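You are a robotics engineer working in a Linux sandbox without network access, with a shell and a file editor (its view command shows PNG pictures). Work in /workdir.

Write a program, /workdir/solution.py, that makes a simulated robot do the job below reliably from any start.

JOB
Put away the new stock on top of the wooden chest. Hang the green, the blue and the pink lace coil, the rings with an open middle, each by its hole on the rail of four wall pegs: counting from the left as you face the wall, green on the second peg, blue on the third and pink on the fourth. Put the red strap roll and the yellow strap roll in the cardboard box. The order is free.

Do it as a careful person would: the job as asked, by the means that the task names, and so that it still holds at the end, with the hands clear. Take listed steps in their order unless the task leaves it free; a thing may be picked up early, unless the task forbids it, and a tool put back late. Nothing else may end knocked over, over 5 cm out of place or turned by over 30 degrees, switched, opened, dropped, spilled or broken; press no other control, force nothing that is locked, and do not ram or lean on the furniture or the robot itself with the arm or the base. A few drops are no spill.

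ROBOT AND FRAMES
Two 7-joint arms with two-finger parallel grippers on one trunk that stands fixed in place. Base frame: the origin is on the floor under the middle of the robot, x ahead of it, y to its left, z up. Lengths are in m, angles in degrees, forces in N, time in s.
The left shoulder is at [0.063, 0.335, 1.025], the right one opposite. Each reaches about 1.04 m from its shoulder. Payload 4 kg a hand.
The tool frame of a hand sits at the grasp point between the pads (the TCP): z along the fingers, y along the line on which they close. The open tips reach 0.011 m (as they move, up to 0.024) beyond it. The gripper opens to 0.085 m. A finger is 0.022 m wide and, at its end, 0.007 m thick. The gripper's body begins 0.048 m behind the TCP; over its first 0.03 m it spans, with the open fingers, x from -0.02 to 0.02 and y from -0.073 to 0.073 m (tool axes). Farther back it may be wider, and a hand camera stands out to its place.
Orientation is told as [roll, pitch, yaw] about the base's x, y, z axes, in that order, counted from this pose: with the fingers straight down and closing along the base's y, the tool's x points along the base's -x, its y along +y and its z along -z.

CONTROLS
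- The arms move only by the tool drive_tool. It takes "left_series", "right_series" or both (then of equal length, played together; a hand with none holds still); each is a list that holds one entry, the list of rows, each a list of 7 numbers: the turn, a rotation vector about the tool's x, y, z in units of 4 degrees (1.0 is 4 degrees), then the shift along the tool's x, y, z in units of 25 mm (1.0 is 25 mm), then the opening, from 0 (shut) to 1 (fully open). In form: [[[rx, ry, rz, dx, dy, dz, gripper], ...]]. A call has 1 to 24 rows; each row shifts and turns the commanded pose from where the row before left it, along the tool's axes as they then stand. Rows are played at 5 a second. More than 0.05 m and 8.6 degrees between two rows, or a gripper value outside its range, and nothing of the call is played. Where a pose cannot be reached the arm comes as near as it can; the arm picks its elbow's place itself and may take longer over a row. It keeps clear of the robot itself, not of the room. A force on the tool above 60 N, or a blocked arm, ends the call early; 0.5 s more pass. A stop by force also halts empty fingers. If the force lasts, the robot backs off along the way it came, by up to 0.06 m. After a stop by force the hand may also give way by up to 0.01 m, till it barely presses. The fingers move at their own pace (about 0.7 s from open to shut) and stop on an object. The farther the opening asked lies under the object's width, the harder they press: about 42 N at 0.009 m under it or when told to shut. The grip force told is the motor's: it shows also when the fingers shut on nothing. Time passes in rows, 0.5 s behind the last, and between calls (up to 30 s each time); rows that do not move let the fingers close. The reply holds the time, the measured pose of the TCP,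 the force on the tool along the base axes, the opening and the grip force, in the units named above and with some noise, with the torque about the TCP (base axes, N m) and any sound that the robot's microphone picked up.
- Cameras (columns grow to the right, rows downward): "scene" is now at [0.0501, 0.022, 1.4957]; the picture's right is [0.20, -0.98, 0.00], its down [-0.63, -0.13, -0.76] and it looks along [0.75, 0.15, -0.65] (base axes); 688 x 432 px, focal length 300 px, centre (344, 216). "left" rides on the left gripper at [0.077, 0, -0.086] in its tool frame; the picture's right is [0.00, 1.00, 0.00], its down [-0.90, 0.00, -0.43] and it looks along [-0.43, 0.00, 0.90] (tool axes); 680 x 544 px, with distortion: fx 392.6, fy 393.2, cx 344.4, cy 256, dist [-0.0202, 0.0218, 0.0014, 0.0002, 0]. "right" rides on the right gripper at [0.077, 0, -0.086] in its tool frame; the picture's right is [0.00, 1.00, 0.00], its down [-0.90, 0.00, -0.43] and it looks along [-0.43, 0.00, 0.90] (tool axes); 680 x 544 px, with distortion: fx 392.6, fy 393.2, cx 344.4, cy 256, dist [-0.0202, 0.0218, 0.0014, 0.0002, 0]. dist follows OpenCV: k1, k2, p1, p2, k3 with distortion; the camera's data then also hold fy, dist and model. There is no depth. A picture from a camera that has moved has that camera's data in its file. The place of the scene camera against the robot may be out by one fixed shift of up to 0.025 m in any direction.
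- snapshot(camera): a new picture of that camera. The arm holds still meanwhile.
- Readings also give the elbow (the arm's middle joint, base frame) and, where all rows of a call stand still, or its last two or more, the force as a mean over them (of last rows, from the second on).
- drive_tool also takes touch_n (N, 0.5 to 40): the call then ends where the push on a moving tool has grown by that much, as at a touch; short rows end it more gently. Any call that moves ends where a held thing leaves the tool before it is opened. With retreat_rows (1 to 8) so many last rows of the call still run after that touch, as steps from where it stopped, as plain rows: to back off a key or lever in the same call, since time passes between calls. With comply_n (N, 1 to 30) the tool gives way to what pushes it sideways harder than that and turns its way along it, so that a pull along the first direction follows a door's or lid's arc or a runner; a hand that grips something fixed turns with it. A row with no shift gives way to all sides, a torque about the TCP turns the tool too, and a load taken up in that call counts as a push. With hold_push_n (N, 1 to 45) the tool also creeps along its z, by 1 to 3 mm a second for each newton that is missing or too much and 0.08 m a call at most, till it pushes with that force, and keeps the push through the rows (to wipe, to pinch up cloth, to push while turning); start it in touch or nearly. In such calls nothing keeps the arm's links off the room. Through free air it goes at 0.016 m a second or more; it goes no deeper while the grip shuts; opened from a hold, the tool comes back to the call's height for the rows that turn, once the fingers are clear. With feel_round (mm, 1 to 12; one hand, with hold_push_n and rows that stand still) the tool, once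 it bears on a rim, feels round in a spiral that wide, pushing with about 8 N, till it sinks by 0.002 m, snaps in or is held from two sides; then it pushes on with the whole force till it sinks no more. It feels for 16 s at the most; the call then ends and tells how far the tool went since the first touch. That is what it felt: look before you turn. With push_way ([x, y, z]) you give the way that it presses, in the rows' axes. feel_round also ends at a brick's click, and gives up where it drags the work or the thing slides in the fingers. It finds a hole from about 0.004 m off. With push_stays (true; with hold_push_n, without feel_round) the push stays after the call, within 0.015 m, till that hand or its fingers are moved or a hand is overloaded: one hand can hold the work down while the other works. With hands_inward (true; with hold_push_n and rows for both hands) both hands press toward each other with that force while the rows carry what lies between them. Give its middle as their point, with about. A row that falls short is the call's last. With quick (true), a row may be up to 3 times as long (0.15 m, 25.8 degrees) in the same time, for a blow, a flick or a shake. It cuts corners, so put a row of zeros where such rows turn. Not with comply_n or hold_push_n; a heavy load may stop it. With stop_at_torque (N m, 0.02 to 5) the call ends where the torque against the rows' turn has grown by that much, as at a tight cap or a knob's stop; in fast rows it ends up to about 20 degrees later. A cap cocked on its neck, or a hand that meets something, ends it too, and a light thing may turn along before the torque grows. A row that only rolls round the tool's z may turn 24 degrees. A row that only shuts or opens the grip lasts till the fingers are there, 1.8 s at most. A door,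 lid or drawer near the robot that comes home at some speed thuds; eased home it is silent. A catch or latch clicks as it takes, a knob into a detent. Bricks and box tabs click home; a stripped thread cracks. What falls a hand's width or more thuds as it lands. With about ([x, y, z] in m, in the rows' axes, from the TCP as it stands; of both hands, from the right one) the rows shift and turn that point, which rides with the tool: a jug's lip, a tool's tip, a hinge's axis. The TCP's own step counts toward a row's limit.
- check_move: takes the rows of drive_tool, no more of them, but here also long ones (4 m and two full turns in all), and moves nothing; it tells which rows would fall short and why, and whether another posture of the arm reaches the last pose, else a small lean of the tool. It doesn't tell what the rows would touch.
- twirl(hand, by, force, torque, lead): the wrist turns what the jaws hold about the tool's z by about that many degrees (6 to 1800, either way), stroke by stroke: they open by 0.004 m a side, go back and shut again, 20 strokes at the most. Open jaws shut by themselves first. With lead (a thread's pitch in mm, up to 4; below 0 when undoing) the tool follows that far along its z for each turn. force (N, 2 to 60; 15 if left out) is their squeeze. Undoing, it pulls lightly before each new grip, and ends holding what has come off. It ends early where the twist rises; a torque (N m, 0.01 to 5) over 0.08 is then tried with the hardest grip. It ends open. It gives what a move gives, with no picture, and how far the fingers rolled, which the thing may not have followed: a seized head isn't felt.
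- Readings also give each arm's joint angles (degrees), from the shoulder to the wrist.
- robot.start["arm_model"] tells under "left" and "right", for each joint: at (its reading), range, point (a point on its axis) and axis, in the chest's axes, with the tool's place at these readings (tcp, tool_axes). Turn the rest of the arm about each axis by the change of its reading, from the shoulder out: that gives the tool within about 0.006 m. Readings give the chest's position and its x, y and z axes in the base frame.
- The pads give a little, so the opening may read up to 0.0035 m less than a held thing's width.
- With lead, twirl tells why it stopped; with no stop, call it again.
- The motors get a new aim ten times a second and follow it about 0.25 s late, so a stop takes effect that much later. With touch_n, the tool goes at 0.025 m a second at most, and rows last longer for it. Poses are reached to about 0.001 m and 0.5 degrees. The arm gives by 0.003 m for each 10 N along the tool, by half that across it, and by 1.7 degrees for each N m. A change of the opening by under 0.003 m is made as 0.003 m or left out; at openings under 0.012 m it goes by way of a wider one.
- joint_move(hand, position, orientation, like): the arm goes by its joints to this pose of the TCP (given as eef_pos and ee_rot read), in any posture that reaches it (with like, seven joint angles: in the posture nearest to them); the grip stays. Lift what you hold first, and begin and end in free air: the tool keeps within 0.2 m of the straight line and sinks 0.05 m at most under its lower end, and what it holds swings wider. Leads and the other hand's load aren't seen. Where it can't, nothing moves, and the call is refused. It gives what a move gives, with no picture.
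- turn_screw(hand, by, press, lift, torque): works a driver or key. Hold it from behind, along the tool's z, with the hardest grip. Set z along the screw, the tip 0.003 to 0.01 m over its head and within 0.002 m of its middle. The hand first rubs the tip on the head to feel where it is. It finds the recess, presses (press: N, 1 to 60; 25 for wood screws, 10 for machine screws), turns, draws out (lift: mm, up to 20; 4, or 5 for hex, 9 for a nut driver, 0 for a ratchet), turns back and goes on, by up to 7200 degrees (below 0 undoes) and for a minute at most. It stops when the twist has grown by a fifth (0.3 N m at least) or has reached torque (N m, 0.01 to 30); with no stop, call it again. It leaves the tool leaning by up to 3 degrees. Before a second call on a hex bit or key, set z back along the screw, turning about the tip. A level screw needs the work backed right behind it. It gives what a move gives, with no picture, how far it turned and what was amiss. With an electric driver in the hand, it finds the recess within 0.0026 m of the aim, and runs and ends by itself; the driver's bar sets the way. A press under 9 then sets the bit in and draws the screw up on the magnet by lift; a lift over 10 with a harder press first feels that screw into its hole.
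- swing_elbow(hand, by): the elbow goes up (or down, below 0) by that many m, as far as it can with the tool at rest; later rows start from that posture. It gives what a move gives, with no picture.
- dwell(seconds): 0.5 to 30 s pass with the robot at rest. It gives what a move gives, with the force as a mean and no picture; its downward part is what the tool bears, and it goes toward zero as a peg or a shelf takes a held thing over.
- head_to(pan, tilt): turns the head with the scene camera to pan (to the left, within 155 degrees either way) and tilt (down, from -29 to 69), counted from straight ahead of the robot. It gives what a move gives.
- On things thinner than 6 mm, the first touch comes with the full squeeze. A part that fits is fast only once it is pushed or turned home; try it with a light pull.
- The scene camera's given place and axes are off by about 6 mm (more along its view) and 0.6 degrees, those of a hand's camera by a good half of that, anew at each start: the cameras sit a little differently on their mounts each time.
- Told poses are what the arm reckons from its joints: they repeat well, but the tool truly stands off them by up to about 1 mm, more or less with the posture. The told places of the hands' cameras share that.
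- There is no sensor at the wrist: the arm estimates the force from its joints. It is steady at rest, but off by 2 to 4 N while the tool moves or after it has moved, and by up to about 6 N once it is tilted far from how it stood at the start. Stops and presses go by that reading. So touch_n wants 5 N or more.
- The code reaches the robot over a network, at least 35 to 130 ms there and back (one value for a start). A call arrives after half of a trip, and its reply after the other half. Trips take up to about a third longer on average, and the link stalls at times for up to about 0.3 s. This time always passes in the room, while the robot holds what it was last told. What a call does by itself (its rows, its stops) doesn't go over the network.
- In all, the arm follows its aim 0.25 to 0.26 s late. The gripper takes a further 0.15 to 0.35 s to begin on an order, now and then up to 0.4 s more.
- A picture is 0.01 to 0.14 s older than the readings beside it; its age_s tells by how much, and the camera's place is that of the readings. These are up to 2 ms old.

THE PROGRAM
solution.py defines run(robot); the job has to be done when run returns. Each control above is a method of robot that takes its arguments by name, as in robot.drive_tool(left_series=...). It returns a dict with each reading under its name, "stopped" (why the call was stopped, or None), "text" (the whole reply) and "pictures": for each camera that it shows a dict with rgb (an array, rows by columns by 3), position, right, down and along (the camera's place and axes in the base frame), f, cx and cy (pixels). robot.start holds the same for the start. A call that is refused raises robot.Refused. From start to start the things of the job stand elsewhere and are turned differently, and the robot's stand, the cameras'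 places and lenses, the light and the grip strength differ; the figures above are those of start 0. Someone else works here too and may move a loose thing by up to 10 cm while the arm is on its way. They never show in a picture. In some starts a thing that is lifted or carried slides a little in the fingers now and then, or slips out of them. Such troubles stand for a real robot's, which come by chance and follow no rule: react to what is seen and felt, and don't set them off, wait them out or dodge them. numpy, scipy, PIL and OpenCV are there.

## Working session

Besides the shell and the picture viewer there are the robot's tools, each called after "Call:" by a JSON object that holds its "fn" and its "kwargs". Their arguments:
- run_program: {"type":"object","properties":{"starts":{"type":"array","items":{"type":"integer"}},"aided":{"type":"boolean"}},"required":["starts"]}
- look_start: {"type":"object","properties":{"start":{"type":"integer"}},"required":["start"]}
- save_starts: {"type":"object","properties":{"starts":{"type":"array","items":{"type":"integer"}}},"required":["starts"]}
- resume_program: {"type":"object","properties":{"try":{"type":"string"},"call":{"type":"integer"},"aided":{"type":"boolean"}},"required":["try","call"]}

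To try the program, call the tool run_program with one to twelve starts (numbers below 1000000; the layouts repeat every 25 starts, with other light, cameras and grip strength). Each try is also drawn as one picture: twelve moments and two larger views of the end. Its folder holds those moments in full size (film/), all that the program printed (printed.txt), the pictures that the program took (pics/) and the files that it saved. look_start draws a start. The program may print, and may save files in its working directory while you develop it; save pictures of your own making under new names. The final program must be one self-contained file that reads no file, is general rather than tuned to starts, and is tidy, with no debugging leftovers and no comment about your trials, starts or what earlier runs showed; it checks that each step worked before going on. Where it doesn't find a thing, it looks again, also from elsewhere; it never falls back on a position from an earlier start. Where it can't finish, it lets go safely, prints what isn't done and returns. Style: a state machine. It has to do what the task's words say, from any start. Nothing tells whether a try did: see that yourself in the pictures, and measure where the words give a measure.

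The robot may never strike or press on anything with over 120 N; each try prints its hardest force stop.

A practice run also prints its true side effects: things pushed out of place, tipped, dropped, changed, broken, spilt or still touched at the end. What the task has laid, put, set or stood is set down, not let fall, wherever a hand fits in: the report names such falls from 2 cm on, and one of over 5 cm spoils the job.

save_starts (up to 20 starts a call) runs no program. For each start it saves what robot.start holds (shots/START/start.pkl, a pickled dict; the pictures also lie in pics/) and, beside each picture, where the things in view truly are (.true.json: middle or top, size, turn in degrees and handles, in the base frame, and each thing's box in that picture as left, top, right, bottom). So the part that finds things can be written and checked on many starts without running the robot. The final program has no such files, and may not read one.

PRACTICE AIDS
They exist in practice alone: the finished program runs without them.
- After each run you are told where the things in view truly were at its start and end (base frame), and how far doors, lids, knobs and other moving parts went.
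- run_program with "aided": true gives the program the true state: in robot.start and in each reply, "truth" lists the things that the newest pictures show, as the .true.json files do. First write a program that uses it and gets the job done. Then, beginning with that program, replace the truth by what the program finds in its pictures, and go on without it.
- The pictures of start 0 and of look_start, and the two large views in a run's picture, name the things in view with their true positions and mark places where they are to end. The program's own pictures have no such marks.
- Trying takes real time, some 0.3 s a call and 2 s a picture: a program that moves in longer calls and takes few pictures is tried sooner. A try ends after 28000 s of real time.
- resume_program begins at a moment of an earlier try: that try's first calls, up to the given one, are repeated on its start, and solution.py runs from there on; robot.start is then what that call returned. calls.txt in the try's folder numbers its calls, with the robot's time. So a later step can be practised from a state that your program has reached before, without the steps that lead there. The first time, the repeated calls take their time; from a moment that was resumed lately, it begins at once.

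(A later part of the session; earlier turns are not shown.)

View /tmp/m.png

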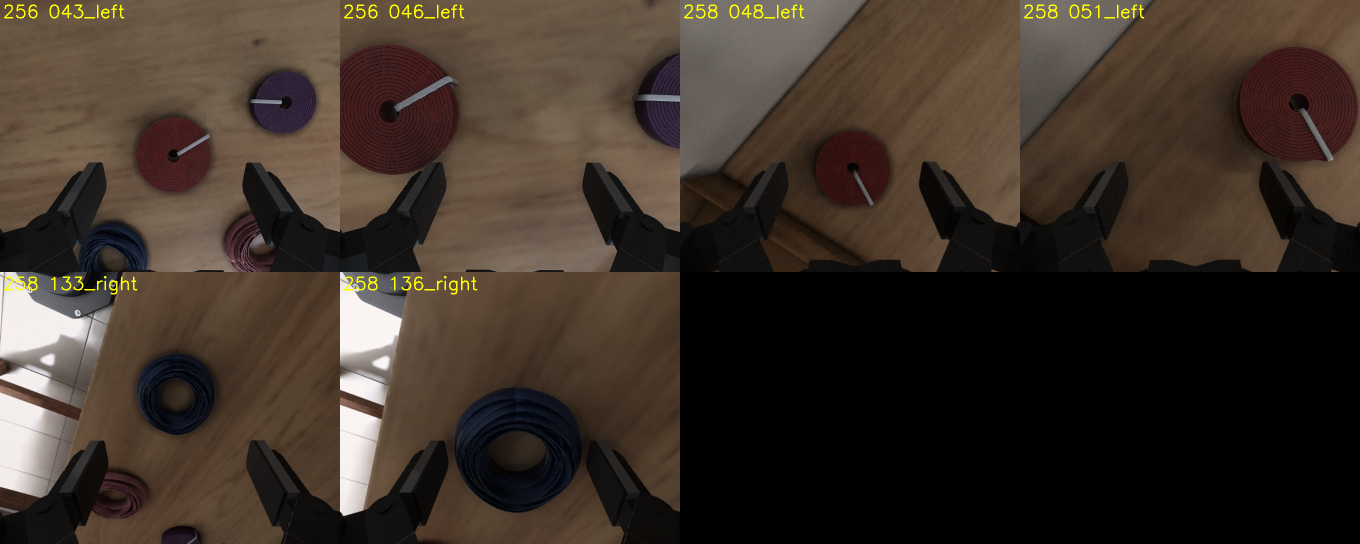

